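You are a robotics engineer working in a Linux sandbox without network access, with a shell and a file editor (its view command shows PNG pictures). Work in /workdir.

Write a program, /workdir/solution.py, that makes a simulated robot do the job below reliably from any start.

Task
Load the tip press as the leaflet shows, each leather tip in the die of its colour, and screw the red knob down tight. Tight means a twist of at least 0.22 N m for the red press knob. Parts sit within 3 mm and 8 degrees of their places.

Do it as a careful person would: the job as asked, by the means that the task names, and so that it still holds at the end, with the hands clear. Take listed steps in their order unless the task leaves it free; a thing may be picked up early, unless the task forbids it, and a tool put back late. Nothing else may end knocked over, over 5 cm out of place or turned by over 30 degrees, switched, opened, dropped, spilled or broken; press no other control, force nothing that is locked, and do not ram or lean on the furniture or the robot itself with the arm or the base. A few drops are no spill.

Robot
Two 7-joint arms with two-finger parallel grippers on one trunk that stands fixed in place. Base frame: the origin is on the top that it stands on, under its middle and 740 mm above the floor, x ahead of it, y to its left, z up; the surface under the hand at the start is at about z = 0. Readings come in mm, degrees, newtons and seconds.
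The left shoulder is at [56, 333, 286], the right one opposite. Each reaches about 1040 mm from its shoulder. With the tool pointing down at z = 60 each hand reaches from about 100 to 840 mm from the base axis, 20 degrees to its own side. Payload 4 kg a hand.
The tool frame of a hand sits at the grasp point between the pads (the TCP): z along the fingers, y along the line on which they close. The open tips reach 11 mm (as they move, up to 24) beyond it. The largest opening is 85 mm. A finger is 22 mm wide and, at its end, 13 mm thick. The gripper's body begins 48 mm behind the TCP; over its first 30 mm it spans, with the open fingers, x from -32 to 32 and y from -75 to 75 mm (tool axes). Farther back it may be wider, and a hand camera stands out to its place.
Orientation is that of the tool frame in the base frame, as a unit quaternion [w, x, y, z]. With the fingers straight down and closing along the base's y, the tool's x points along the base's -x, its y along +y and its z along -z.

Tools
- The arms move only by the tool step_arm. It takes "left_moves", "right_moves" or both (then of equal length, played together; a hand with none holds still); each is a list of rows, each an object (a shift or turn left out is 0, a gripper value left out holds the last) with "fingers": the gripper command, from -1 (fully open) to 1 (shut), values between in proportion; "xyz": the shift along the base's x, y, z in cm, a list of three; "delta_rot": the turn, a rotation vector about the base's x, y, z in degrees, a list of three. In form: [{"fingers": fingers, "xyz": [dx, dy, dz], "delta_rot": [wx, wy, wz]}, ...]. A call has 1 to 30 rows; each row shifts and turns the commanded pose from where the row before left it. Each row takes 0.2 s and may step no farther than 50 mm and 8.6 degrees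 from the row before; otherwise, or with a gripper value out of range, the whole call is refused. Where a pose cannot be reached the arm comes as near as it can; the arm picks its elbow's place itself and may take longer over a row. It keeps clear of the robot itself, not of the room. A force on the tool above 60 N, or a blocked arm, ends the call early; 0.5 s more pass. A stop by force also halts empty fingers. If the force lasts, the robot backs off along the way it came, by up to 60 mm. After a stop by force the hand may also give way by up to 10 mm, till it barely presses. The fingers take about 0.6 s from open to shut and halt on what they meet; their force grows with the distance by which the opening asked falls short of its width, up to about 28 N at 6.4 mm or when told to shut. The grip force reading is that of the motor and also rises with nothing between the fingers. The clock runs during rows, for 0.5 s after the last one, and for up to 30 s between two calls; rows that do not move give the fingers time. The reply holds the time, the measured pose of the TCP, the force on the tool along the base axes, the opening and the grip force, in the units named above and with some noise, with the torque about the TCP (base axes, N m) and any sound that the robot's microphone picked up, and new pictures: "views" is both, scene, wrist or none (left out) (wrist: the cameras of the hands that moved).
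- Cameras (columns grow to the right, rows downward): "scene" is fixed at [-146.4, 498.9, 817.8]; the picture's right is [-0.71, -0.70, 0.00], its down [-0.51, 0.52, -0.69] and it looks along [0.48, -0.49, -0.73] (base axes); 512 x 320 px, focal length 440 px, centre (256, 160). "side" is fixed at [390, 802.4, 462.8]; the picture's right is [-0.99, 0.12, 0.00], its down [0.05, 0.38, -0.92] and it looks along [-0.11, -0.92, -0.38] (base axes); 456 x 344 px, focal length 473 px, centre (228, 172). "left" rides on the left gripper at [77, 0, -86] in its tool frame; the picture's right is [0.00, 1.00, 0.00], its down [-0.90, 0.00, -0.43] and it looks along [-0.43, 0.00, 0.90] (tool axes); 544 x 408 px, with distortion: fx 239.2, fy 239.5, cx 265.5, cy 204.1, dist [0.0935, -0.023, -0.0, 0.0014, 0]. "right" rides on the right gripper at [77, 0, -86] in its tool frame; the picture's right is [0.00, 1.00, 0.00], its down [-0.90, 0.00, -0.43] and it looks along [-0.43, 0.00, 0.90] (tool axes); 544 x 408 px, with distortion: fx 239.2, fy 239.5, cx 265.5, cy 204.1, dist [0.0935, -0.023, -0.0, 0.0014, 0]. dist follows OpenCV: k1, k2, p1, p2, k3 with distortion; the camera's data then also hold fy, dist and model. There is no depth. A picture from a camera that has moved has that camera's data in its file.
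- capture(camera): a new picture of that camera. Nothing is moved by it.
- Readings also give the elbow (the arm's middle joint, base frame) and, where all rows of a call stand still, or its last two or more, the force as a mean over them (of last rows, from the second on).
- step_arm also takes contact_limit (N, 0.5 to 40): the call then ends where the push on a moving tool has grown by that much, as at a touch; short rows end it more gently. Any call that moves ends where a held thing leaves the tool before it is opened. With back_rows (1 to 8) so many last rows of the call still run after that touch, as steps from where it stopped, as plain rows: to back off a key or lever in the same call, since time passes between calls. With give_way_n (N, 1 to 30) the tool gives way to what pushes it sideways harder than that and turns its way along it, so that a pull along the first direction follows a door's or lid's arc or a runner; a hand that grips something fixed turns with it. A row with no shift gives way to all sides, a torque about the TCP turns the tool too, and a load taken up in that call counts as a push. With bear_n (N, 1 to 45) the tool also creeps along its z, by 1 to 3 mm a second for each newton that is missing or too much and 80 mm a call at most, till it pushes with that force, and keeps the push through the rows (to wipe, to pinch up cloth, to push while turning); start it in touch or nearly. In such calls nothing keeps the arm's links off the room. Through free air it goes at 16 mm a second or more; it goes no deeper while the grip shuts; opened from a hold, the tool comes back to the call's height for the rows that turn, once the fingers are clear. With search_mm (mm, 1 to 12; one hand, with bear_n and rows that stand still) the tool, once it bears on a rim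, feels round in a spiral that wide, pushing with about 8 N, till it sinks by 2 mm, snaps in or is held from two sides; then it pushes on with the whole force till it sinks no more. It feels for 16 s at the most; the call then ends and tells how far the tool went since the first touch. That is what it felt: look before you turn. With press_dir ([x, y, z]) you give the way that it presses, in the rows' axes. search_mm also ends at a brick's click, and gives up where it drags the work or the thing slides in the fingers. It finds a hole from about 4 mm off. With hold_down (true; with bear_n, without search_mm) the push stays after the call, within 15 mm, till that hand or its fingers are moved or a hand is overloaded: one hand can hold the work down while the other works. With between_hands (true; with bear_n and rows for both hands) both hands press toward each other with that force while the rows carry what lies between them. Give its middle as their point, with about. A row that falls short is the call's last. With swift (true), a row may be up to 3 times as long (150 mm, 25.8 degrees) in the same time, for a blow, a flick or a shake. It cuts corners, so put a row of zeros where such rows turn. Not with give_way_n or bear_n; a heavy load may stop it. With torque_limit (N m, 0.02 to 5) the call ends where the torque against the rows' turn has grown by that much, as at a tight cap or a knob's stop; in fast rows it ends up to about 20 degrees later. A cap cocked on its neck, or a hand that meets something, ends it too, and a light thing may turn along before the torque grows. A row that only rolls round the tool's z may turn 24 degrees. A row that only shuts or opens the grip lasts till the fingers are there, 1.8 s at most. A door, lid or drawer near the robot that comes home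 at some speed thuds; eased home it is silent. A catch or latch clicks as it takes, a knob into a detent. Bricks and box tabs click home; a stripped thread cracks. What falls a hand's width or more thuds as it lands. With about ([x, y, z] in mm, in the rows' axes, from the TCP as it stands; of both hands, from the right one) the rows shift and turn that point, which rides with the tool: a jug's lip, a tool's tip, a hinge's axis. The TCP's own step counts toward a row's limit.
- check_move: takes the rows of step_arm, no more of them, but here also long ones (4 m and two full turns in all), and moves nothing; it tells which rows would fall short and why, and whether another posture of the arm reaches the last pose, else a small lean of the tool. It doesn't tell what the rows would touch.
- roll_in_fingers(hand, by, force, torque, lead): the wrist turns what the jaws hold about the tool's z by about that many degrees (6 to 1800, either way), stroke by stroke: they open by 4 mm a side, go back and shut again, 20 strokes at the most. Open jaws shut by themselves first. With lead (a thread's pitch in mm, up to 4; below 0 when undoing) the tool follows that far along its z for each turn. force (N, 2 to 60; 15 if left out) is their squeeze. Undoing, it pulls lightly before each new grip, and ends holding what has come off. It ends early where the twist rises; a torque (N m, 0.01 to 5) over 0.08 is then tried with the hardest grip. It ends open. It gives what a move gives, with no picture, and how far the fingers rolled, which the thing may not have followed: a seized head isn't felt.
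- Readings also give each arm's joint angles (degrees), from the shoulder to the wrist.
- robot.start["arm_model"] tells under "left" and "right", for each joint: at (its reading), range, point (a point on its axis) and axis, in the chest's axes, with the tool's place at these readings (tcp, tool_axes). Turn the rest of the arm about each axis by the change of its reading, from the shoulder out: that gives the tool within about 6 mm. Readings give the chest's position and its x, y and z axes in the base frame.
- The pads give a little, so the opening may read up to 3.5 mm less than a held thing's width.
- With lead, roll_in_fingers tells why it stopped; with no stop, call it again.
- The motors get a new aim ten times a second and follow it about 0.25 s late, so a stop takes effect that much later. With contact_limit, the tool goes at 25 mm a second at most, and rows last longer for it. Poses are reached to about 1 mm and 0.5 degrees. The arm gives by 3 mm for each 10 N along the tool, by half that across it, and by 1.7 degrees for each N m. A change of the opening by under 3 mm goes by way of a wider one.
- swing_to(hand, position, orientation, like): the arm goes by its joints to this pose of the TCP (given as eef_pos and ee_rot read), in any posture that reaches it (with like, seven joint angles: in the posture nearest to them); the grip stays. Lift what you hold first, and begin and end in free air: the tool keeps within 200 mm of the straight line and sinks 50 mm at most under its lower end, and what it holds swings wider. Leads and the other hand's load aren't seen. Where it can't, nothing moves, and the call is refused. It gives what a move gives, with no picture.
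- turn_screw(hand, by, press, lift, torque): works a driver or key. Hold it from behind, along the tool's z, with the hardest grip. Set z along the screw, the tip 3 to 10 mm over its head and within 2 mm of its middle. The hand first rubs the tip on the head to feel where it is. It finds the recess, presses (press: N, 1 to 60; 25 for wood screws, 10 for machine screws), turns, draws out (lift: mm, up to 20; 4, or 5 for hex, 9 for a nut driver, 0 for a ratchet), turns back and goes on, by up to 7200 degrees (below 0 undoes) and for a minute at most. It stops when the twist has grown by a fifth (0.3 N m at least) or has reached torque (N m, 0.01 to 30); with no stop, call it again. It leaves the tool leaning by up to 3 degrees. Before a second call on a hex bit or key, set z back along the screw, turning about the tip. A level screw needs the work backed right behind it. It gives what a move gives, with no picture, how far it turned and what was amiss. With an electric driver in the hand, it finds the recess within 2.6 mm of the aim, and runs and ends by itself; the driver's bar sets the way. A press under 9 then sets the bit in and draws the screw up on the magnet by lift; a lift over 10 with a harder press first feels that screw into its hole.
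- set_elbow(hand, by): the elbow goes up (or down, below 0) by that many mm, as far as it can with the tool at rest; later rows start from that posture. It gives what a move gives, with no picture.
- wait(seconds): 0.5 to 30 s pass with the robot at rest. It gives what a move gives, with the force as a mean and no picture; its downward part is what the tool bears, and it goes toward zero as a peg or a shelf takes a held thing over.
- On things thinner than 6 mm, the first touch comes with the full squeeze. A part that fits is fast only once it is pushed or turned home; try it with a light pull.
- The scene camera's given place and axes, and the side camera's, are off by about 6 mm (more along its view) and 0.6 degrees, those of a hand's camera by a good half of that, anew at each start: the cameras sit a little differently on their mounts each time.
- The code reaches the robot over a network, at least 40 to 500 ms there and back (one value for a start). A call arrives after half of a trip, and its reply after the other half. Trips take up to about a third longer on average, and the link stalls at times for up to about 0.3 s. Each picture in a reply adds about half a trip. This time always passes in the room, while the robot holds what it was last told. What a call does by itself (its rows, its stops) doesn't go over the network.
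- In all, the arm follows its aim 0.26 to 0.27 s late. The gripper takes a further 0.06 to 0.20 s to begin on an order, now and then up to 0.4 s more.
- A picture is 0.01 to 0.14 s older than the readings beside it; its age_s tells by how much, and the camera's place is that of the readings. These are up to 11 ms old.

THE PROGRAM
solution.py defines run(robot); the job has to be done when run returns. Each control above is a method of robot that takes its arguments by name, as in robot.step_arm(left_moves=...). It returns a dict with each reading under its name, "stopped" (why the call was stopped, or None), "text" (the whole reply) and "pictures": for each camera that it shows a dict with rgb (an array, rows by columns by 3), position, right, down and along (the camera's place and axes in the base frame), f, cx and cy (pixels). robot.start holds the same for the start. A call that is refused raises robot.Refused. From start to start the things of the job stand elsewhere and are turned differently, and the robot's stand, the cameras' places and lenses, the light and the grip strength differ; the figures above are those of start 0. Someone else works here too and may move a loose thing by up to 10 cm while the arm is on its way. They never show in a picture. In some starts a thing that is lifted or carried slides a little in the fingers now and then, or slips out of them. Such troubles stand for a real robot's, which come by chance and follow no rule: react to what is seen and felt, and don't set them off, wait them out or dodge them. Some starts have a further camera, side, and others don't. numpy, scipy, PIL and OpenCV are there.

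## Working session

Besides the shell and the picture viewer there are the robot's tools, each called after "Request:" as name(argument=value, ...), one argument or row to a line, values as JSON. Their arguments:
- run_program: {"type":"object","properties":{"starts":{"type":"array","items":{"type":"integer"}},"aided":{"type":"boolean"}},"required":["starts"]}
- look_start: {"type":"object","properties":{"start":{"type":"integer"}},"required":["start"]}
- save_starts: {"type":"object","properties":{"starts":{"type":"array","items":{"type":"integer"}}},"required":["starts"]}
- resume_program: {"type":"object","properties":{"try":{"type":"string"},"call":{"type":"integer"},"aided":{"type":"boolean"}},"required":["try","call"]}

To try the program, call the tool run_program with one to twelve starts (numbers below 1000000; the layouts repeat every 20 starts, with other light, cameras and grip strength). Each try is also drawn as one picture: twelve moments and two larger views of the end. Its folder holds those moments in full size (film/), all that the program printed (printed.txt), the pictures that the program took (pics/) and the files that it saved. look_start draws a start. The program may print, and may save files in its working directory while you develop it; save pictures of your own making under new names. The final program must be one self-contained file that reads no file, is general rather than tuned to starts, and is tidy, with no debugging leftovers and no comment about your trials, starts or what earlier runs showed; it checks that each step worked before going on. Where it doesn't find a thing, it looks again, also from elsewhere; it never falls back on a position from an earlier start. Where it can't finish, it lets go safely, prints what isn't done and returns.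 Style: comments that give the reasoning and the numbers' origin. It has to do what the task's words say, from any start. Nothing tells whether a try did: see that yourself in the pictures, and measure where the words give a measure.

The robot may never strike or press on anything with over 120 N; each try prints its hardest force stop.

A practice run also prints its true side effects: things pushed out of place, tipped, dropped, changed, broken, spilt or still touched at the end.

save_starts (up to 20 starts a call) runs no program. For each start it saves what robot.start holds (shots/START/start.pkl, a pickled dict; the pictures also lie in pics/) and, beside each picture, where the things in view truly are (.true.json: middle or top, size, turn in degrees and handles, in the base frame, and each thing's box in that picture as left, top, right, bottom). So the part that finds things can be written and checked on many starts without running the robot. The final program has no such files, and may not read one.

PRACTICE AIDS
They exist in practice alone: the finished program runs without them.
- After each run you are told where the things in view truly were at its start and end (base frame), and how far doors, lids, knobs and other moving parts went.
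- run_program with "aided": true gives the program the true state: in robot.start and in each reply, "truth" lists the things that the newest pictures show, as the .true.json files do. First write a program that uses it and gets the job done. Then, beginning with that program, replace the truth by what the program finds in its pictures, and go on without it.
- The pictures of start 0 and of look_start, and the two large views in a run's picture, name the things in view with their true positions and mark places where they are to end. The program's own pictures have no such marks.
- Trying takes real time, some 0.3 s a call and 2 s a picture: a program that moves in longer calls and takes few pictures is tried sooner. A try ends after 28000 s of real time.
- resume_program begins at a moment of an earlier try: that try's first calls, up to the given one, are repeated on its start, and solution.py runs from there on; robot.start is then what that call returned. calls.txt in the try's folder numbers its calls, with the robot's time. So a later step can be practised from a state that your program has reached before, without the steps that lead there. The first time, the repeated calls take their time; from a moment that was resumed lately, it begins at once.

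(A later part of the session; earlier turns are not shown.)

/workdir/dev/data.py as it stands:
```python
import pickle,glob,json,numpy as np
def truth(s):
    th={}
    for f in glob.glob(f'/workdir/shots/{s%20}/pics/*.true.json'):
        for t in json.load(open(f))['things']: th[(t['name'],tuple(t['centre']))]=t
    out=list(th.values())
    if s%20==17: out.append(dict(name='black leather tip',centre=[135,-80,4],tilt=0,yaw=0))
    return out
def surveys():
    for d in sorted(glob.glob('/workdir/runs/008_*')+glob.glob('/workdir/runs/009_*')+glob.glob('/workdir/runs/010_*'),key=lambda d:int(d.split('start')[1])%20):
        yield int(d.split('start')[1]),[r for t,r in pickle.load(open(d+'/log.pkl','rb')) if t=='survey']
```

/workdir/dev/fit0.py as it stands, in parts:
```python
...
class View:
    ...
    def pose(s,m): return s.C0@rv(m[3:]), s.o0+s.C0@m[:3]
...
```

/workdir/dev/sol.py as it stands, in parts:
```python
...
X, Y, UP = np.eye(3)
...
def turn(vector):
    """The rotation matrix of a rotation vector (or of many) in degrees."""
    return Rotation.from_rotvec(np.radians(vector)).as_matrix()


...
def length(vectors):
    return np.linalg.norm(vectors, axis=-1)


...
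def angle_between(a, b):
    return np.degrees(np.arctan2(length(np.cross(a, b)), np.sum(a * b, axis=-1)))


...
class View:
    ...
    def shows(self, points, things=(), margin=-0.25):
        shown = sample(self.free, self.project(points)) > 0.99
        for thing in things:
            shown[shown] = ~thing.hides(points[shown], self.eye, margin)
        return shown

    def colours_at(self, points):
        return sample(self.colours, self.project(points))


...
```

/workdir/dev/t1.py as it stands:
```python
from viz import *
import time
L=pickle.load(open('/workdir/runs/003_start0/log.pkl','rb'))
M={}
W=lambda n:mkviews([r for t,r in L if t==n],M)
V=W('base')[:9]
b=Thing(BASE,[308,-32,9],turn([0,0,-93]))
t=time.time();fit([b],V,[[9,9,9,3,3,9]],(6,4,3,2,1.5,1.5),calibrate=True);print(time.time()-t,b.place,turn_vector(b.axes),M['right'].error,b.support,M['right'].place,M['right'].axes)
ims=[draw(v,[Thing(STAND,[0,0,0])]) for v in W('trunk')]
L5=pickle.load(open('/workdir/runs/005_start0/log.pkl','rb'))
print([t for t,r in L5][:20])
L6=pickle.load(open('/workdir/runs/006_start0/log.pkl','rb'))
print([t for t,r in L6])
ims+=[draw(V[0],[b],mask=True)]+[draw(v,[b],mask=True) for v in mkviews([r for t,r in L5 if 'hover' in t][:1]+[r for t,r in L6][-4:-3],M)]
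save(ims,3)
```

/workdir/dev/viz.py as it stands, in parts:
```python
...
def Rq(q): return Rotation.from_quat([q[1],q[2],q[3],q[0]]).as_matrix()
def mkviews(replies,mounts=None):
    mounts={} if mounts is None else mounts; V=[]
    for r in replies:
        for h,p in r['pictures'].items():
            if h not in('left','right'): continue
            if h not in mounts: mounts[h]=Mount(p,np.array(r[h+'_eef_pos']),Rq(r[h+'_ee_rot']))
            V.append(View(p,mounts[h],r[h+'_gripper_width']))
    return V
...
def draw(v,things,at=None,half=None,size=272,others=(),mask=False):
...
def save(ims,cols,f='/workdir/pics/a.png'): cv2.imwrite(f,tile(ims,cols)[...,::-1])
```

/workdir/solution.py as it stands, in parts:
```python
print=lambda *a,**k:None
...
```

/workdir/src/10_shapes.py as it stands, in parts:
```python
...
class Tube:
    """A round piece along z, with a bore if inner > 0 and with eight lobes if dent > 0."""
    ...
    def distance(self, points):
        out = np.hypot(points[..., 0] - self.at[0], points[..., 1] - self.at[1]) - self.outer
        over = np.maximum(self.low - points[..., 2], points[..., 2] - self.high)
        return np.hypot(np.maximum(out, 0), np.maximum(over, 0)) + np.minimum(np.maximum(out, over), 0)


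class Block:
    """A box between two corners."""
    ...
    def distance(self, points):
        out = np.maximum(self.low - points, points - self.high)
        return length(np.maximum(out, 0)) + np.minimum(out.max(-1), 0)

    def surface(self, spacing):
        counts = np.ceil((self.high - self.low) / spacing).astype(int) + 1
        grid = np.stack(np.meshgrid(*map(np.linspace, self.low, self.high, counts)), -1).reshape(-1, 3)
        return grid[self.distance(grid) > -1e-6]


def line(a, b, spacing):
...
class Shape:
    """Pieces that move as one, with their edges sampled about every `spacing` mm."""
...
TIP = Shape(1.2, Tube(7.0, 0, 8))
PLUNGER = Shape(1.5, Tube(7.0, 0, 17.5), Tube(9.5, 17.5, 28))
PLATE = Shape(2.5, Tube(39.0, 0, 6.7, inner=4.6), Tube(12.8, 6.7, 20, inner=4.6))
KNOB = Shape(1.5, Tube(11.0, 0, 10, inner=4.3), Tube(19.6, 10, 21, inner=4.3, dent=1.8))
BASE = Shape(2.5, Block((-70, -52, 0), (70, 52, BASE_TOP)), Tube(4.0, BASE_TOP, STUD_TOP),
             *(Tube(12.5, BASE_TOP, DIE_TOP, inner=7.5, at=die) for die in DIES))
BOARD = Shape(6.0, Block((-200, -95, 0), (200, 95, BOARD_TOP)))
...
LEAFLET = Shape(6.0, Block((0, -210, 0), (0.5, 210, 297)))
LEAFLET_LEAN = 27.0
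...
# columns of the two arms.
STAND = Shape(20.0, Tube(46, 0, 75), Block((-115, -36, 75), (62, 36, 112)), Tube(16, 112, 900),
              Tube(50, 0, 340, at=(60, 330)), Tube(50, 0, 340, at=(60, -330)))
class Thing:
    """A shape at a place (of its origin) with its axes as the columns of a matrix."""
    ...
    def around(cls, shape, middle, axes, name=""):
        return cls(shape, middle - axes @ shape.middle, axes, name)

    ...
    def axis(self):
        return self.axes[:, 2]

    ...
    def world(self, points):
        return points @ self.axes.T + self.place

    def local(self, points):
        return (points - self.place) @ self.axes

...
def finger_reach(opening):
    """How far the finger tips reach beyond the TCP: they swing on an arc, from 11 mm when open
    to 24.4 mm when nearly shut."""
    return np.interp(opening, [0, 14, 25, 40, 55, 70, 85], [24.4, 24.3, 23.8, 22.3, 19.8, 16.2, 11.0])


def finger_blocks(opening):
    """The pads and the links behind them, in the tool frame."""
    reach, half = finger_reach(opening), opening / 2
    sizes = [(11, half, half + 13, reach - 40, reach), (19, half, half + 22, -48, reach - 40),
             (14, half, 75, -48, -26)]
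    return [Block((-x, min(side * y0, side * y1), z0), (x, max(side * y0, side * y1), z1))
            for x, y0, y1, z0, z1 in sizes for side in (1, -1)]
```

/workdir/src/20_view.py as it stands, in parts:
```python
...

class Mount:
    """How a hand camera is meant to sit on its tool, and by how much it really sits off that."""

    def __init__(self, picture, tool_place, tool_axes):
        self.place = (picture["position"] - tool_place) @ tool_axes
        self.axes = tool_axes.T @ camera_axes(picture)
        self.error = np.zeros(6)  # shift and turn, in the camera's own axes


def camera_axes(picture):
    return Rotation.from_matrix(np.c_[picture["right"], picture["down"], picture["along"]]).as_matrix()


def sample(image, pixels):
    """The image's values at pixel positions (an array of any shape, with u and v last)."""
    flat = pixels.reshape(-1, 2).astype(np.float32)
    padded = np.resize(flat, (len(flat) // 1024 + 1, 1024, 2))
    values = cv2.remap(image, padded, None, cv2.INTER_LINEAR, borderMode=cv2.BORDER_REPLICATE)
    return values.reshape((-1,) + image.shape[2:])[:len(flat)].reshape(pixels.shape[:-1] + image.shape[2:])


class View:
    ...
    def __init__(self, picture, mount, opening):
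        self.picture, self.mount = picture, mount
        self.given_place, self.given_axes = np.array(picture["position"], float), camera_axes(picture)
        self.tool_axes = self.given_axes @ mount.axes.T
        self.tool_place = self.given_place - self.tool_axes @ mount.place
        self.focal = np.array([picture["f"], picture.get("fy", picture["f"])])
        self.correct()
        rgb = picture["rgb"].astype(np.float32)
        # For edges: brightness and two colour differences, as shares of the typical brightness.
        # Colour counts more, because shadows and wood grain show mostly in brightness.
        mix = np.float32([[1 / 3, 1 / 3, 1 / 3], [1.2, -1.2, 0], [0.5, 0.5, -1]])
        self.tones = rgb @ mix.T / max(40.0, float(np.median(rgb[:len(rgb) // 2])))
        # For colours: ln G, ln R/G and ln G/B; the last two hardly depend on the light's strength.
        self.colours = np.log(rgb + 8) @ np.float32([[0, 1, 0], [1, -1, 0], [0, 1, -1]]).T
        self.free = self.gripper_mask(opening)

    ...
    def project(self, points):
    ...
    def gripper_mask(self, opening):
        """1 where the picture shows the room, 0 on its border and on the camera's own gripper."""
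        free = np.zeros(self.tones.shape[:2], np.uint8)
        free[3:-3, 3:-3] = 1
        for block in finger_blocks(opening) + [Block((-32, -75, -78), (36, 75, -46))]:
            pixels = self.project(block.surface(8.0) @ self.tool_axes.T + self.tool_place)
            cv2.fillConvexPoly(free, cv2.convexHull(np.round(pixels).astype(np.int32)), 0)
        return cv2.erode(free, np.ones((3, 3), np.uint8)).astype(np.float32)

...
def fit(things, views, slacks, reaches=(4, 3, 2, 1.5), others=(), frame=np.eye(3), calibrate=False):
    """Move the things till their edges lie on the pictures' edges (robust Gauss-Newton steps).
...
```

```bash
cd /workdir; python3 - <<'E'
s=open('src/10_shapes.py').read()
i=s.index('def finger_blocks')
s=s[:i]+'''def loft(spacing, front, back):
    """Points on the skin between two rectangles, each given as (x0, x1, y0, y1, z)."""
    ends = [np.array([[x0, y0, z], [x1, y1, z]], float) for x0, x1, y0, y1, z in (front, back)]
    sizes = [max(abs(end[1, i] - end[0, i]) for end in ends) for i in (0, 1)] + [length(ends[0] - ends[1]).max()]
    steps = [np.linspace(0, 1, int(size / spacing) + 2) for size in sizes]
    grid = np.stack(np.meshgrid(*steps), -1).reshape(-1, 3)
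    grid = grid[np.any((grid == 0) | (grid == 1), 1)]
    a, b = (end[0] + grid * (end[1] - end[0]) for end in ends)
    return a + grid[:, 2:] * (b - a)


def gripper_pieces(opening):
    """Pads, inner links, outer links and palm as convex clouds of points in the tool frame."""
    reach, half = finger_reach(opening), opening / 2
    finger = [loft(4.5, (-11, 11, half, half + 13, reach), (-11, 11, half, half + 13, reach - 40)),
              loft(8, (-16, 16, half + 2, half + 26, reach - 40), (-19.5, 19.5, 7, 45, -72)),
              loft(12, (-14, 14, 58, 75, -28), (-14, 14, 40, 75, -75))]
    return finger + [piece * [1, -1, 1] for piece in finger] + [loft(12, (-32, 32, -40, 40, -62), (-38, 38, -45, 45, -80))]


# The rest of the hand: its body, the camera on its stalk, a box opposite, the wrist and its sensor.
HAND_BACK = np.vstack([loft(18, (-40, 40, -42, 42, -80), (-44, 44, -44, 44, -300)),
                       loft(12, (68, 100, -15, 15, -80), (68, 100, -15, 15, -115)),
                       loft(15, (-58, -40, -25, 25, -66), (-58, -40, -25, 25, -108)),
                       loft(18, (44, 92, -46, 46, -136), (44, 92, -46, 46, -168))])


'''
s=s.replace('''
    def surface(self, spacing):
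        counts = np.ceil((self.high - self.low) / spacing).astype(int) + 1
        grid = np.stack(np.meshgrid(*map(np.linspace, self.low, self.high, counts)), -1).reshape(-1, 3)
        return grid[self.distance(grid) > -1e-6]
''','')
s=s.replace("Tube(46, 0, 75), Block((-115, -36, 75), (62, 36, 112)), Tube(16, 112, 900)","Tube(46, 0, 85), Block((-115, -32, 85), (62, 32, 118)), Tube(17, 118, 900)")
open('src/10_shapes.py','w').write(s)
s=open('src/20_view.py').read()
i=s.index('class Mount'); j=s.index('def sample')
s=s[:i]+'''CAMERA_PLACE = np.array([77.0, 0.0, -86.0])  # in the tool frame, as the robot's description gives it
CAMERA_AXES = turn([0, -25.38, 0]) @ turn([0, 0, 90])


class Mount:
    """By how much a hand camera sits off its given place: shift and turn in its own axes."""

    def __init__(self):
        self.error = np.zeros(6)


'''+s[j:]
s=s.replace('''        self.given_place, self.given_axes = np.array(picture["position"], float), camera_axes(picture)
        self.tool_axes = self.given_axes @ mount.axes.T
        self.tool_place = self.given_place - self.tool_axes @ mount.place
''','''        self.given_place = np.array(picture["position"], float)
        self.given_axes = Rotation.from_matrix(np.c_[picture["right"], picture["down"], picture["along"]]).as_matrix()
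        self.tool_axes = self.given_axes @ CAMERA_AXES.T
        self.tool_place = self.given_place - self.tool_axes @ CAMERA_PLACE
''')
s=s.replace('''        for block in finger_blocks(opening) + [Block((-32, -75, -78), (36, 75, -46))]:
            pixels = self.project(block.surface(8.0) @ self.tool_axes.T + self.tool_place)
''','''        for piece in gripper_pieces(opening):
            pixels = self.project(piece @ self.tool_axes.T + self.tool_place)
''')
open('src/20_view.py','w').write(s)
s=open('dev/viz.py').read()
s=s.replace("Mount(p,np.array(r[h+'_eef_pos']),Rq(r[h+'_ee_rot']))","Mount()")
open('dev/viz.py','w').write(s)
s=open('dev/t1.py').read()
s=s.replace(",M['right'].place,M['right'].axes",",CAMERA_AXES,len(HAND_BACK),sum(map(len,gripper_pieces(30)))")
s=s.replace("ims=[draw(v,[Thing(STAND,[0,0,0])]) for v in W('trunk')]","ims=[draw(v,[Thing(Shape(3,*STAND.pieces),[0,0,0])],np.array([0,0,70]),130,408) for v in W('trunk')]; ims=[np.pad(i,((0,0),(0,136),(0,0))) for i in ims]")
open('dev/t1.py','w').write(s)
E
cat src/*.py > dev/sol.py; cd dev; python3 t1.py | head -5
```

```text
0.3018820285797119 [308.50679936 -32.37319651   8.64177955] [ 8.67683932e-02 -1.27188782e-01 -9.26910564e+01] [-0.87629439 -0.21366038  0.74998393 -0.15254931 -0.10469468 -0.06993454] 0.8304184357604268 [[ 2.00613962e-16 -9.03484964e-01 -4.28619784e-01]
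 [ 1.00000000e+00  2.22044605e-16  0.00000000e+00]
 [ 9.51727106e-17 -4.28619784e-01  9.03484964e-01]] 496 1110
['gripped', 'held', 'hover', 'in', 'after', 'gripped', 'held', 'hover', 'in', 'after', 'gripped', 'held', 'hover', 'in', 'after', 'gripped', 'held', 'hover', 'in', 'after']
['pre', 'gripped', 'held', 'hover', 'in', 'after', 'pre', 'gripped', 'held', 'hover', 'in']
```

View /workdir/pics/a.png

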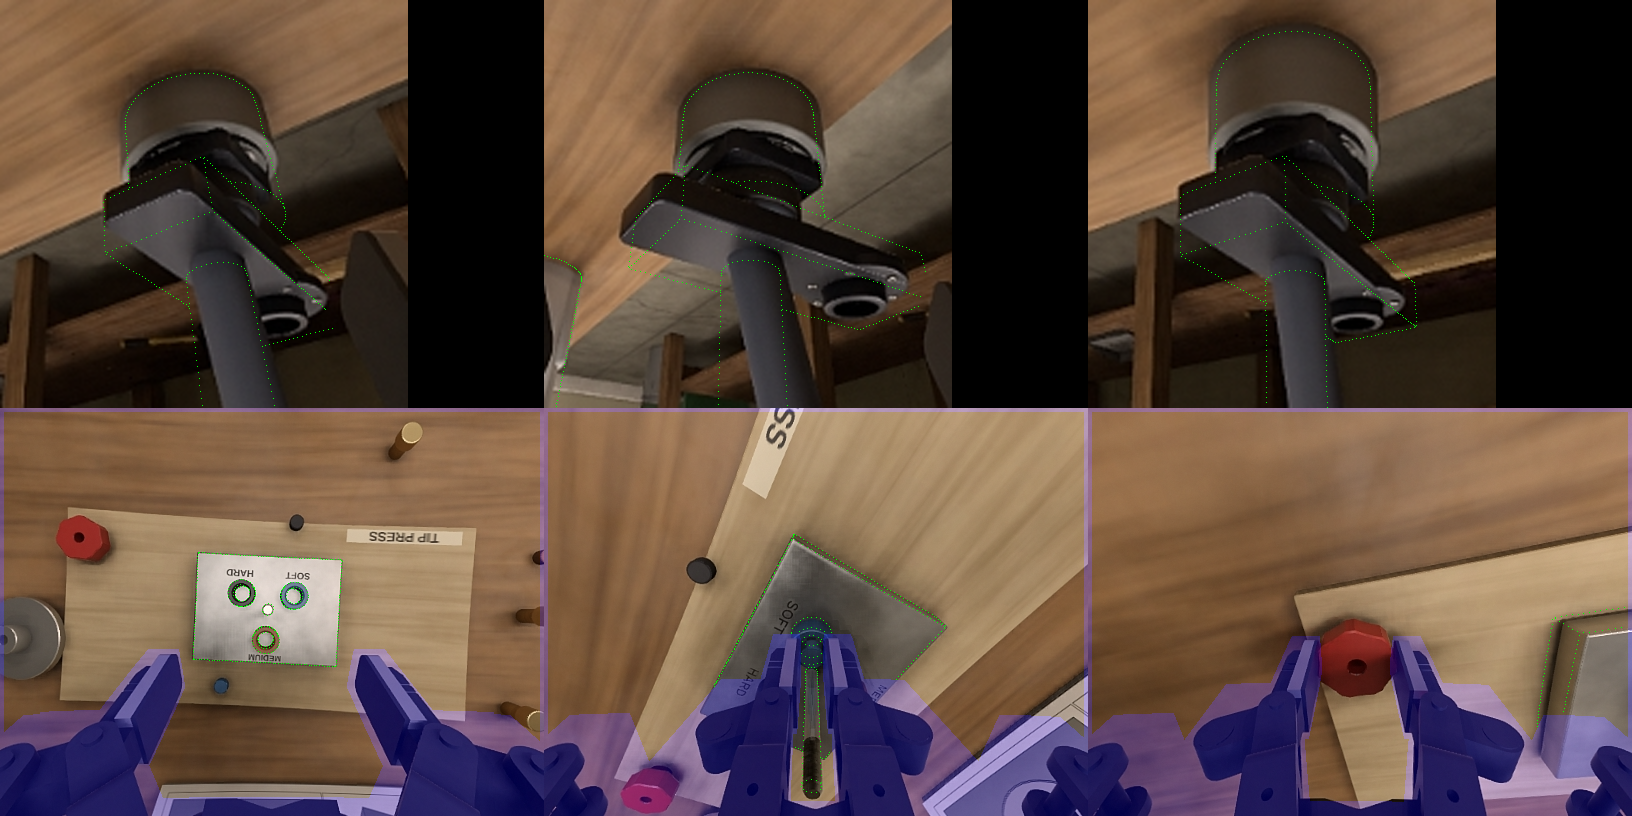

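```bash
cd /workdir; python3 - <<'E'
s=open('src/10_shapes.py').read()
s=s.replace("Tube(46, 0, 85), Block((-115, -32, 85), (62, 32, 118)), Tube(17, 118, 900),\n","Tube(51, 0, 52), Tube(44, 52, 84), Block((-118, -32, 84), (68, 32, 106)),\n              Block((-130, -18, 106), (17, 18, 900)),\n")
open('src/10_shapes.py','w').write(s)
E
cat src/*.py > dev/sol.py; cd dev; cat > t3.py <<'E'
from viz import *
from data import *
G=np.stack(np.meshgrid(np.arange(-60,640,3.),np.arange(-520,520,3.),indexing='ij'),-1)
ims=[]
for s,R in surveys():
    if s%20 not in(2,5,10,13,16,18):continue
    V=mkviews(R); P=np.dstack([G,np.full(G.shape[:2],12.)])
    tot=0;cnt=0
    for m in dict.fromkeys(v.mount for v in V):
        vs=[v for v in V if v.mount is m]
        sh=[v.shows(P.reshape(-1,3),[Thing(STAND,[0,0,0])],5).reshape(P.shape[:2]) for v in vs]; C=[v.colours_at(P) for v in vs]
        allc=np.concatenate([c[k] for c,k in zip(C,sh)]); w=allc[:,1]+allc[:,2]
        lo,hi=np.percentile(w,[4,65]); a=np.median(allc[w<lo],0); b=np.median(allc[w>hi],0); print(s,a.round(2),b.round(2))
        for c,k in zip(C,sh):
            t=(c-a)/(b-a); tot=tot+np.dstack([t[...,1],t[...,2],(c[...,0]-np.median(allc[:,0]))+.5])*k[...,None]; cnt=cnt+k
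    T=tot/np.maximum(cnt,1)[...,None]
    for j in range(3): ims.append(np.dstack([np.clip(T[...,j]*200+20,0,255).astype(np.uint8)]*3)*(cnt>0)[...,None].astype(np.uint8))
save(ims,3)
E
python3 t3.py
```

```text
22 [ 5.22 -0.03  0.05] [4.79 0.21 0.39]
22 [5.34 0.01 0.04] [4.62 0.26 0.41]
5 [5.22 0.   0.03] [4.56 0.25 0.36]
5 [5.19 0.07 0.08] [4.42 0.31 0.4 ]
30 [5.04 0.07 0.08] [4.52 0.33 0.41]
30 [5.31 0.03 0.03] [4.49 0.31 0.39]
33 [ 4.81 -0.01  0.05] [4.6  0.23 0.36]
33 [4.96 0.   0.02] [4.35 0.26 0.37]
36 [ 5.04 -0.03  0.02] [4.54 0.23 0.37]
36 [ 5.14 -0.01  0.03] [4.46 0.25 0.39]
38 [5.3  0.01 0.04] [4.76 0.24 0.35]
38 [5.37 0.01 0.04] [4.66 0.26 0.37]
```

View /workdir/pics/a.png

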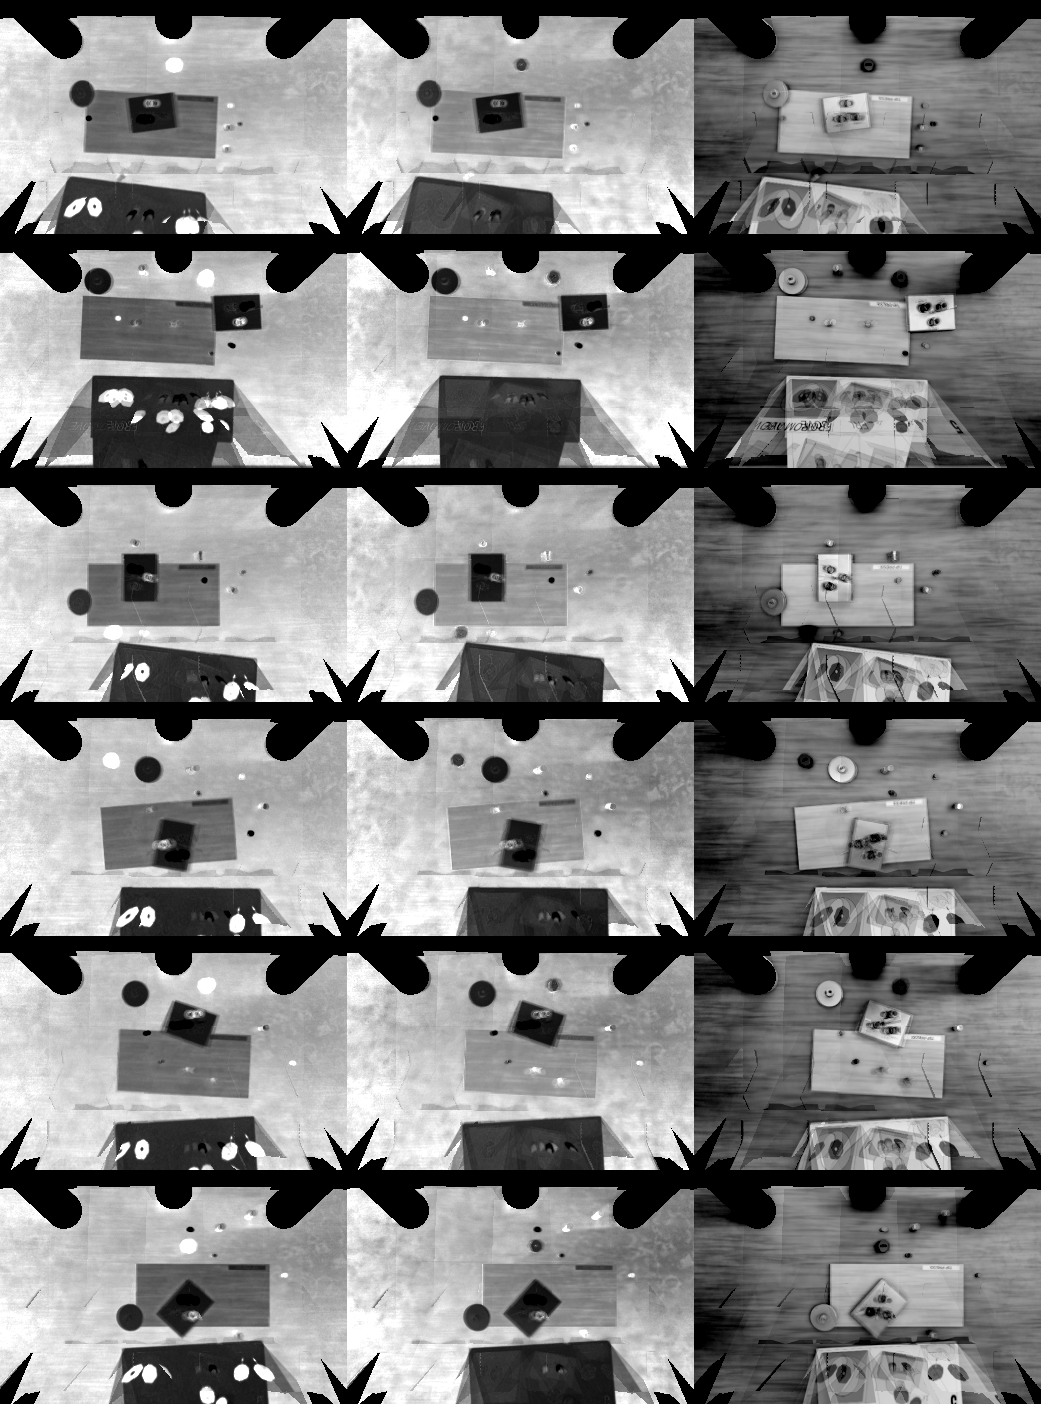

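```bash
cd /workdir; python3 - <<'E'
s=open('src/10_shapes.py').read()
s=s.replace("loft(12, (-32, 32, -40, 40, -62), (-38, 38, -45, 45, -80))]","loft(12, (-33, 33, -42, 42, -54), (-38, 38, -45, 45, -80))]")
s=s.replace("loft(8, (-16, 16, half + 2, half + 26, reach - 40), (-19.5, 19.5, 7, 45, -72))","loft(8, (-16, 16, half, half + 26, reach - 40), (-19.5, 19.5, 4, 45, -72))")
open('src/10_shapes.py','w').write(s)
s=open('src/20_view.py').read()
s=s.replace("np.ones((3, 3), np.uint8)).astype","np.ones((5, 5), np.uint8)).astype")
open('src/20_view.py','w').write(s)
E
cat > src/30_find.py <<'E'
# ---------------------------------------------------------------------------------------------
# Finding things: colour in a top-down map proposes places, the edge fit decides
# ---------------------------------------------------------------------------------------------

def table_grid(step, around=(290, 0), half=(390, 560)):
    """Points of the table top; by default all that the arms can reach."""
    xs, ys = (np.arange(mid - span, mid + span, step, dtype=float) for mid, span in zip(around, half))
    return np.stack([*np.meshgrid(xs, ys, indexing="ij"), np.zeros((len(xs), len(ys)))], -1)


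def shown_on(grid, view, things, margin):
    return view.shows(grid.reshape(-1, 3), things, margin).reshape(grid.shape[:2])


def wood_map(grid, views, things):
    """Redness and yellowness on the grid, and where any view shows it.

    Each camera is scaled so that paper and steel read 0 and the table's wood about 0.9; the pale
    board then reads about 0.4 in redness and 0.6 in yellowness, whatever the colour cast."""
    total, count = np.zeros(grid.shape[:2] + (2,)), np.zeros(grid.shape[:2])
    for mount in dict.fromkeys(view.mount for view in views):
        own = [view for view in views if view.mount is mount]
        colours = np.concatenate([view.colours[view.free > 0][::7, 1:] for view in own])
        warmth = colours.sum(1)
        grey, wood = np.median(colours[warmth <= np.percentile(warmth, 5)], 0), np.median(colours[warmth >= np.percentile(warmth, 65)], 0)
        for view in own:
            shown = shown_on(grid, view, things, 4)
            total[shown] += (view.colours_at(grid[shown])[:, 1:] - grey) / np.maximum(wood - grey, 0.1)
            count += shown
    mean = total / np.maximum(count, 1)[..., None]
    return mean[..., 0], mean[..., 1], count > 0


def stencil_matches(feature, grid, inside, around, yaws, count):
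    """The best places and turns for a patch that is low in the feature, with a high rim around."""
    step = grid[1, 0, 0] - grid[0, 0, 0]
    found = []
    for yaw in yaws:
        n = int(length(around.corners[:, :2]).max() / step) + 1
        points = table_grid(step, (step / 2, step / 2), [(n + 0.5) * step] * 2) @ turn(yaw * UP)
        patch = inside.distance(points) < 0
        rim = (around.distance(points) < 0) & ~patch
        score = cv2.filter2D(feature.astype(np.float32), -1, np.float32(rim / rim.sum() - patch / patch.sum()),
                             borderType=cv2.BORDER_CONSTANT)
        found += [(score[cell], grid[cell], yaw) for cell in peaks(score, int(30 / step), count)]
    best = []
    for _, place, yaw in sorted(found, key=lambda match: -match[0]):
        if len(best) < count and all(length(place - other) > 30 for other, _ in best):
            best.append((place * [1, 1, 0], yaw))
    return best


def peaks(score, radius, count, least=-np.inf):
    tops = (score >= cv2.dilate(score, np.ones((2 * radius + 1,) * 2, np.uint8))) & (score > least)
    cells = np.argwhere(tops)
    return [tuple(cell) for cell in cells[np.argsort(-score[tops])[:count]]]


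def rectangle(x, y, x_from=None):
    return Block((-x if x_from is None else x_from, -y, -1), (x, y, 1))


def best_views(point, views, things, count):
    """The nearest views that show a point."""
    showing = [view for view in views if view.shows(point[None], things)[0]]
    return sorted(showing, key=lambda view: length(view.eye - point))[:count]


def best_fit(guesses, views, slack, others, reaches=(5, 3.5, 2.5, 1.5)):
    for guess in guesses:
        fit([guess], views, [slack], reaches, others)
    return max(guesses, key=lambda guess: guess.evidence)


def colour_name(points, views, things):
    """Red, blue, black or brown, whichever the points look like; brass counts as brown."""
    colours = np.vstack([view.colours_at(points[view.shows(points, things)]) for view in views])
    if not len(colours):
        return None
    _, red, yellow = np.median(colours, 0)
    # Black reads about (0, 0.05), blue (-0.33, -0.23), brown (0.32, 0.42), brass (0.1, 0.3) and
    # red (0.7, 0.05); the borders lie between these, clear of casts of up to 0.1.
    if red - yellow > 0.2 and red > 0.25:
        return "red"
    if red + yellow < -0.25:
        return "blue"
    return "black" if red + yellow < 0.3 else "brown"


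FLAT = [20, 20, 0.1, 0.05, 0.05, 10]  # the slack of a thing that can only slide on the table
LOOSE = [10, 10, 4, 6, 6, 20]  # and of one that may lean on an edge
SUPPORTED = 0.45  # true fits have 0.6 to 0.9 of their edges borne out, false ones under 0.35
TIP_COLOURS = ("blue", "brown", "black")


class Scene:
    """What is known of the things on the table."""

    def __init__(self):
        self.stand = Thing(STAND, [0, 0, 0])
        self.leaflet = self.board = self.base = None
        self.loose = []  # parts that lie about
        self.fitted = {}  # parts that sit on the press, by the name of their seat

    def fixtures(self):
        return [thing for thing in (self.stand, self.leaflet, self.board, self.base) if thing]

    def things(self, but=None):
        return [thing for thing in (*self.fixtures(), *self.loose, *self.fitted.values()) if thing is not but]

    def ground(self, points, with_base=True):
        """The height of what a part would rest on at these places, and which thing that is."""
        height, kind = np.zeros(points.shape[:-1]), np.zeros(points.shape[:-1], int)
        for i, thing in enumerate([self.board, self.base][:1 + with_base], 1):
            if thing:
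                block = thing.shape.pieces[0]
                top = (thing.world(block.high * UP) - points * [1, 1, 0]) @ thing.axis / thing.axis[2]
                over = np.all(np.abs(thing.local(points * [1, 1, 0] + top[..., None] * UP)[..., :2]) < block.high[:2], -1)
                height, kind = np.where(over, top, height), np.where(over, i, kind)
        return height, kind

    def resting(self, shape, place, tilt, yaw):
        """The shape with its middle over the place, tilted toward the yaw, let down on the ground."""
        thing = Thing.around(shape, place * [1, 1, 0], turn(yaw * UP) @ turn(tilt * Y))
        thing.place[2] += self.ground(place, shape is not BASE)[0] - thing.world(shape.points)[:, 2].min()
        return thing

    def find_fixtures(self, views):
        """Find the leaflet, the board and the base; what is not found keeps its last known pose."""
        grid = table_grid(3.0) + 8 * UP
        _, yellow, shown = wood_map(grid, views, [self.stand])
        matches = stencil_matches(np.clip((yellow - 0.35) / 0.2, -1, 1) * shown, grid, rectangle(24, 210, 0),
                                  rectangle(24, 240, -21), range(-60, 61, 3), 2)
        guesses = [Thing(LEAFLET, place, turn(yaw * UP) @ turn(LEAFLET_LEAN * Y)) for place, yaw in matches]
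        for guess in guesses:
            fit([guess], views, [[30, 30, 2, 0.5, 0.5, 10]], (12, 8, 6, 4, 3, 2), [self.stand])
        self.leaflet = self.trusted(max(guesses, key=lambda guess: guess.evidence), "leaflet") or self.leaflet

        others = [thing for thing in (self.stand, self.leaflet) if thing]
        red, yellow, shown = wood_map(grid, views, others)
        wood = np.clip((yellow - 0.35) / 0.2, -1, 1) * shown
        matches = stencil_matches(np.clip((red - 0.6) / 0.2, -1, 1) * (wood > 0), grid, rectangle(200, 95),
                                  rectangle(221, 116), range(0, 180, 3), 2)
        guesses = [Thing(BOARD, place, turn(yaw * UP)) for place, yaw in matches]
        self.board = self.trusted(best_fit(guesses, views, FLAT, others, (8, 6, 4, 3, 2)), "board") or self.board

        # Only the dies tell the base from itself turned by half a turn, so both are tried.
        matches = stencil_matches(wood, grid, rectangle(70, 52), rectangle(85, 67), range(0, 180, 5), 2)
        guesses = [self.resting(BASE, place, 0, yaw + flip) for place, yaw in matches for flip in (0, 180)]
        self.base = self.trusted(best_fit(guesses, views, LOOSE, others, (8, 6, 5, 4, 3, 2)), "base") or self.base

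    @staticmethod
    def trusted(thing, name):
        thing.name = name
        return thing if thing.support > SUPPORTED else None

    def oddness(self, grid, views, things):
        """How far the colour 4 mm over the ground stands out from the ground's own, nearby.

        A point inside a part looks odd from every side; glare, shadows' edges and things at other
        heights do not, so the lower quartile over the views is taken."""
        height, kind = self.ground(grid)
        grid = grid + (height[..., None] + 4) * UP
        step = grid[1, 0, 0] - grid[0, 0, 0]
        maps = []
        for view in views:
            shown = shown_on(grid, view, [thing for thing in things if thing is not self.board], 1.5)
            colours = np.zeros(grid.shape, np.float32)
            colours[shown] = view.colours_at(grid[shown]) * [0.3, 1, 1]
            odd = np.full(shown.shape, np.inf, np.float32)
            for ground in np.unique(kind[shown]):
                weight = np.float32(shown & (kind == ground))
                for _ in range(2):
                    share = cv2.blur(weight, (int(50 / step),) * 2)
                    apart = length(colours - cv2.blur(colours * weight[..., None], (int(50 / step),) * 2) / (share[..., None] + 1e-6))
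                    weight = np.float32(shown & (kind == ground)) / (1 + (apart / 0.06) ** 2)
                near = cv2.dilate(np.uint8(kind == ground), np.ones((int(10 / step) | 1,) * 2, np.uint8)) > 0
                odd = np.where(near, np.minimum(odd, apart), odd)
            maps.append(np.where(shown, np.minimum(odd, 0.3), np.inf))
        maps = np.sort(maps, 0)
        count = np.isfinite(maps).sum(0)
        odd = np.take_along_axis(maps, (count // 4)[None], 0)[0]
        return cv2.GaussianBlur(np.float32(np.where(count > 0, odd, 0)), (0, 0), 3.5 / step), grid

    def guesses(self, shape, place):
        """The ways that a part can rest: upright, overturned and on its side."""
        # A plunger's head lifts that end by 8 degrees; a knob's lobes repeat every 45 degrees.
        tilts = {TIP: [(0, [0]), (90, range(0, 180, 30))],
                 PLUNGER: [(0, [0]), (180, [0]), (82, range(0, 360, 30))],
                 KNOB: [(0, [0, 15, 30]), (180, [0, 22]), (25, range(0, 360, 60)), (90, range(0, 360, 45))],
                 PLATE: [(0, [0]), (180, [0])]}[shape]
        return [self.resting(shape, place, tilt, yaw) for tilt, yaws in tilts for yaw in yaws]

    def identify(self, shapes, place, views, others):
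        """The part of these shapes that best explains the pictures at a place, named by its colour."""
        others = [thing for thing in others if thing.distance(place) < 120 and thing is not self.board]
        part = best_fit([guess for shape in shapes for guess in self.guesses(shape, place)], views, LOOSE, others)
        colour = colour_name(part.middle + 0.6 * (part.world(part.shape.points) - part.middle), views, others)
        part.name = {PLATE: "plate", PLUNGER: "plunger", KNOB: "knob", TIP: f"{colour} tip"}[part.shape]
        right = {PLATE: ("black",), PLUNGER: ("brown", "black"), KNOB: ("red",), TIP: TIP_COLOURS}[part.shape]
        rests = abs((part.world(part.shape.points)[:, 2] - self.ground(part.world(part.shape.points))[0]).min()) < 5
        return part if part.support > SUPPORTED and colour in right and rests else None

    def find_plate(self, views):
        others = [*self.fixtures(), *self.fitted.values()]
        grid = table_grid(3.0) + 10 * UP
        _, yellow, shown = wood_map(grid, views, others)
        matches = stencil_matches(np.clip((yellow - 0.35) / 0.2, -1, 1) * shown, grid, Tube(39, -1, 1),
                                  rectangle(48, 48), [0], 3)
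        found = [self.identify([PLATE], place, best_views(place + 40 * UP, views, others, 4), others) for place, _ in matches
                 if best_views(place + 40 * UP, views, others, 4)]
        return max(filter(None, found), key=lambda part: part.evidence, default=None)

    def find_small_parts(self, views, grid, known):
        """Tips, plungers and the knob on the grid, other than the known things."""
        odd, grid = self.oddness(grid, views, known)
        found = []
        for cell in peaks(odd, 4, 30, least=0.055):
            place, others = grid[cell], known + found
            close = best_views(place, views, others, 4)
            if close and all(part.distance(place) > 3 for part in found):
                red = colour_name(place[None], close, others) == "red"
                part = self.identify([KNOB] if red else [TIP, PLUNGER], place, close, others)
                if part and all(other.distance(part.middle) > 3 for other in others):
                    found.append(part)
        return found


E
cat src/*.py > dev/sol.py; cd dev; cat > t4.py <<'E'
from viz import *
from data import *
import time,sys
np.set_printoptions(precision=1,suppress=True,linewidth=200)
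only=[int(a) for a in sys.argv[1:]]
for s,R in surveys():
    if only and s%20 not in only: continue
    M={};V=mkviews(R,M); S=Scene(); T=truth(s); t0=time.time()
    S.trusted=lambda t,n:(setattr(t,'name',n),t)[1]
    S.find_fixtures(V); t1=time.time()
    o=f'{s%20}: '+' '.join(f'{t.name} {t.support:.2f}' for t in S.fixtures()[1:])
    fit([S.base,S.board],V,[LOOSE,FLAT],(4,3,2,2,1.5),[S.stand,S.leaflet],calibrate=True)
    fit([S.leaflet],V,[[30,30,2,3,3,10]],(4,3,2,2))
    for t in S.fixtures()[1:]:
        g=[x for x in T if t.name in x['name']][0]; o+=f' | {t.name} {t.support:.2f} {t.middle-g["centre"]} yaw {(np.degrees(np.arctan2(t.axes[1,0],t.axes[0,0]))-g["yaw"]+180)%360-180:.1f} tilt {angle_between(t.axis,UP):.1f}/{g.get("tilt",0)}'
    print(o,f'z{S.leaflet.place[2]:.1f}')
E
python3 t4.py
```

```text
0: leaflet 0.58 board 0.45 base 0.59 | leaflet 0.89 [-23.1   1.5   4.2] yaw 90.2 tilt 28.5/0 | board 0.86 [ 2.5  2.8 -0.7] yaw -179.6 tilt 0.0/0 | base 0.76 [ 2.5  2.  -0.7] yaw 0.3 tilt 0.3/0 z6.9
1: leaflet 0.46 board 0.30 base 0.38 | leaflet 0.89 [-18.7  -4.1   2.4] yaw 90.2 tilt 29.7/0 | board 0.85 [ 3.7 -3.7 -0.6] yaw 180.0 tilt 0.0/0 | base 0.74 [ 3.2 -3.8 -1.9] yaw 0.1 tilt 0.4/0 z6.5
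2: leaflet 0.76 board 0.57 base 0.56 | leaflet 0.93 [-20.8   2.1   3.2] yaw 90.4 tilt 29.3/0 | board 0.87 [ 3.4  0.2 -0.7] yaw -179.7 tilt 0.1/0 | base 0.74 [ 2.5 -0.1 -1.6] yaw 0.4 tilt 0.4/0 z6.9
3: leaflet 0.82 board 0.57 base 0.54 | leaflet 0.88 [-18.2  -5.2   3.2] yaw 89.5 tilt 29.6/0 | board 0.83 [ 4.2 -3.  -0.8] yaw -180.0 tilt 0.0/0 | base 0.72 [ 3.9 -3.6 -3.9] yaw -0.1 tilt 0.8/0 z7.3
4: leaflet 0.85 board 0.71 base 0.57 | leaflet 0.93 [-18.3  -6.4   4.2] yaw 89.8 tilt 29.8/0 | board 0.89 [ 4.9 -1.4 -0.5] yaw -180.0 tilt 0.0/0 | base 0.73 [ 4.7 -1.3 -1.2] yaw -0.3 tilt 0.4/0 z8.5
5: leaflet 0.68 board 0.50 base 0.54 | leaflet 0.80 [-24.7   1.    0. ] yaw 89.7 tilt 30.7/0 | board 0.89 [-4.5 -2.1 -0.5] yaw -179.8 tilt 0.1/0 | base 0.81 [-5.5  1.8 -2.3] yaw 0.6 tilt 4.7/4 z5.5
6: leaflet 0.55 board 0.54 base 0.51 | leaflet 0.75 [-8.7 12.4 -0.6] yaw 86.2 tilt 32.0/0 | board 0.81 [ 9.3 -1.5 -0.6] yaw -180.0 tilt 0.1/0 | base 0.73 [ 8.3 -1.1 -4.3] yaw -0.1 tilt 1.5/0 z6.6
7: leaflet 0.79 board 0.51 base 0.61 | leaflet 0.63 [-24.2   0.5   5.4] yaw 90.6 tilt 31.5/0 | board 0.77 [-10.1  -0.   -0.4] yaw 179.9 tilt 0.0/0 | base 0.77 [-9.7  0.3 -1.6] yaw 0.4 tilt 1.0/0 z11.8
8: leaflet 0.70 board 0.55 base 0.65 | leaflet 0.93 [-20.8  -2.7   4.7] yaw 90.2 tilt 28.4/0 | board 0.86 [ 4.9 -2.1 -0.8] yaw -180.0 tilt 0.0/0 | base 0.74 [ 3.8 -2.2 -2.6] yaw -0.2 tilt 0.7/0 z7.2
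9: leaflet 0.63 board 0.58 base 0.53 | leaflet 0.97 [-16.6  -1.2   4.1] yaw 90.0 tilt 29.5/0 | board 0.90 [ 5.7 -3.3 -0.4] yaw 179.7 tilt 0.0/0 | base 0.74 [ 5.3 -3.6 -1.5] yaw -0.3 tilt 0.8/0 z8.0
10: leaflet 0.76 board 0.42 base 0.55 | leaflet 0.96 [-19.3   1.6   2.4] yaw 90.2 tilt 29.9/0 | board 0.89 [ 3.  -0.8 -0.7] yaw 180.0 tilt 0.1/0 | base 0.74 [ 2.8 -1.  -0.8] yaw 0.2 tilt 1.5/1 z6.8
11: leaflet 0.67 board 0.47 base 0.59 | leaflet 0.93 [-21.3   2.4   4.1] yaw 89.9 tilt 28.5/0 | board 0.86 [ 3.7 -0.3 -0.9] yaw -180.0 tilt 0.0/0 | base 0.77 [ 3.6  0.2 -1.6] yaw -0.2 tilt 1.0/0 z6.7
12: leaflet 0.69 board 0.48 base 0.39 | leaflet 0.89 [-19.3   4.3   4.7] yaw 90.3 tilt 27.7/0 | board 0.78 [ 7.1  3.1 -0.7] yaw 179.9 tilt 0.0/0 | base 0.74 [ 5.4  2.4 -4.6] yaw 0.2 tilt 6.0/5 z6.3
13: leaflet 0.64 board 0.50 base 0.51 | leaflet 0.93 [-20.5   0.2   3.9] yaw 90.4 tilt 29.1/0 | board 0.90 [ 3.5  0.2 -0.7] yaw -179.7 tilt 0.1/0 | base 0.82 [ 4.5  0.6 -1. ] yaw -0.3 tilt 0.3/0 z7.3
14: leaflet 0.73 board 0.53 base 0.61 | leaflet 0.87 [-18.2  -1.3   2.9] yaw 90.0 tilt 29.2/0 | board 0.77 [ 6.  -1.6 -0.7] yaw 180.0 tilt 0.1/0 | base 0.78 [ 5.6 -0.5 -1.9] yaw 0.1 tilt 1.0/0 z6.4
15: leaflet 0.94 board 0.54 base 0.46 | leaflet 0.94 [-21.3  -3.7   5. ] yaw 89.6 tilt 28.0/0 | board 0.92 [ 4.9 -2.9 -0.5] yaw 180.0 tilt 0.1/0 | base 0.77 [ 4.7 -2.9 -0.9] yaw 0.5 tilt 0.7/0 z7.0
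16: leaflet 0.59 board 0.40 base 0.50 | leaflet 0.90 [-18.6  -2.4   3.3] yaw 90.2 tilt 29.4/0 | board 0.87 [ 3.9 -0.8 -0.6] yaw -179.8 tilt 0.0/0 | base 0.75 [ 3.3  0.2 -2.2] yaw -0.1 tilt 7.0/6 z7.1
17: leaflet 0.53 board 0.38 base 0.50 | leaflet 0.89 [-20.7  -0.2   3.8] yaw 90.1 tilt 28.7/0 | board 0.86 [ 3.6 -0.9 -0.5] yaw -180.0 tilt 0.0/0 | base 0.75 [ 3.6 -0.9 -0.8] yaw 0.0 tilt 0.3/0 z6.7
18: leaflet 0.82 board 0.65 base 0.69 | leaflet 0.89 [-21.3  -3.8   2.9] yaw 90.4 tilt 29.0/0 | board 0.91 [ 3.  -2.  -0.8] yaw -180.0 tilt 0.0/0 | base 0.79 [ 3.1 -2.  -1. ] yaw -0.1 tilt 0.1/0 z6.1
19: leaflet 0.84 board 0.67 base 0.69 | leaflet 0.87 [-19.8  -4.3   1.7] yaw 90.0 tilt 29.2/0 | board 0.76 [ 3.4 -0.7 -0.8] yaw -179.9 tilt 0.1/0 | base 0.77 [ 3.  -0.5 -2.8] yaw 0.1 tilt 0.5/0 z5.3
```

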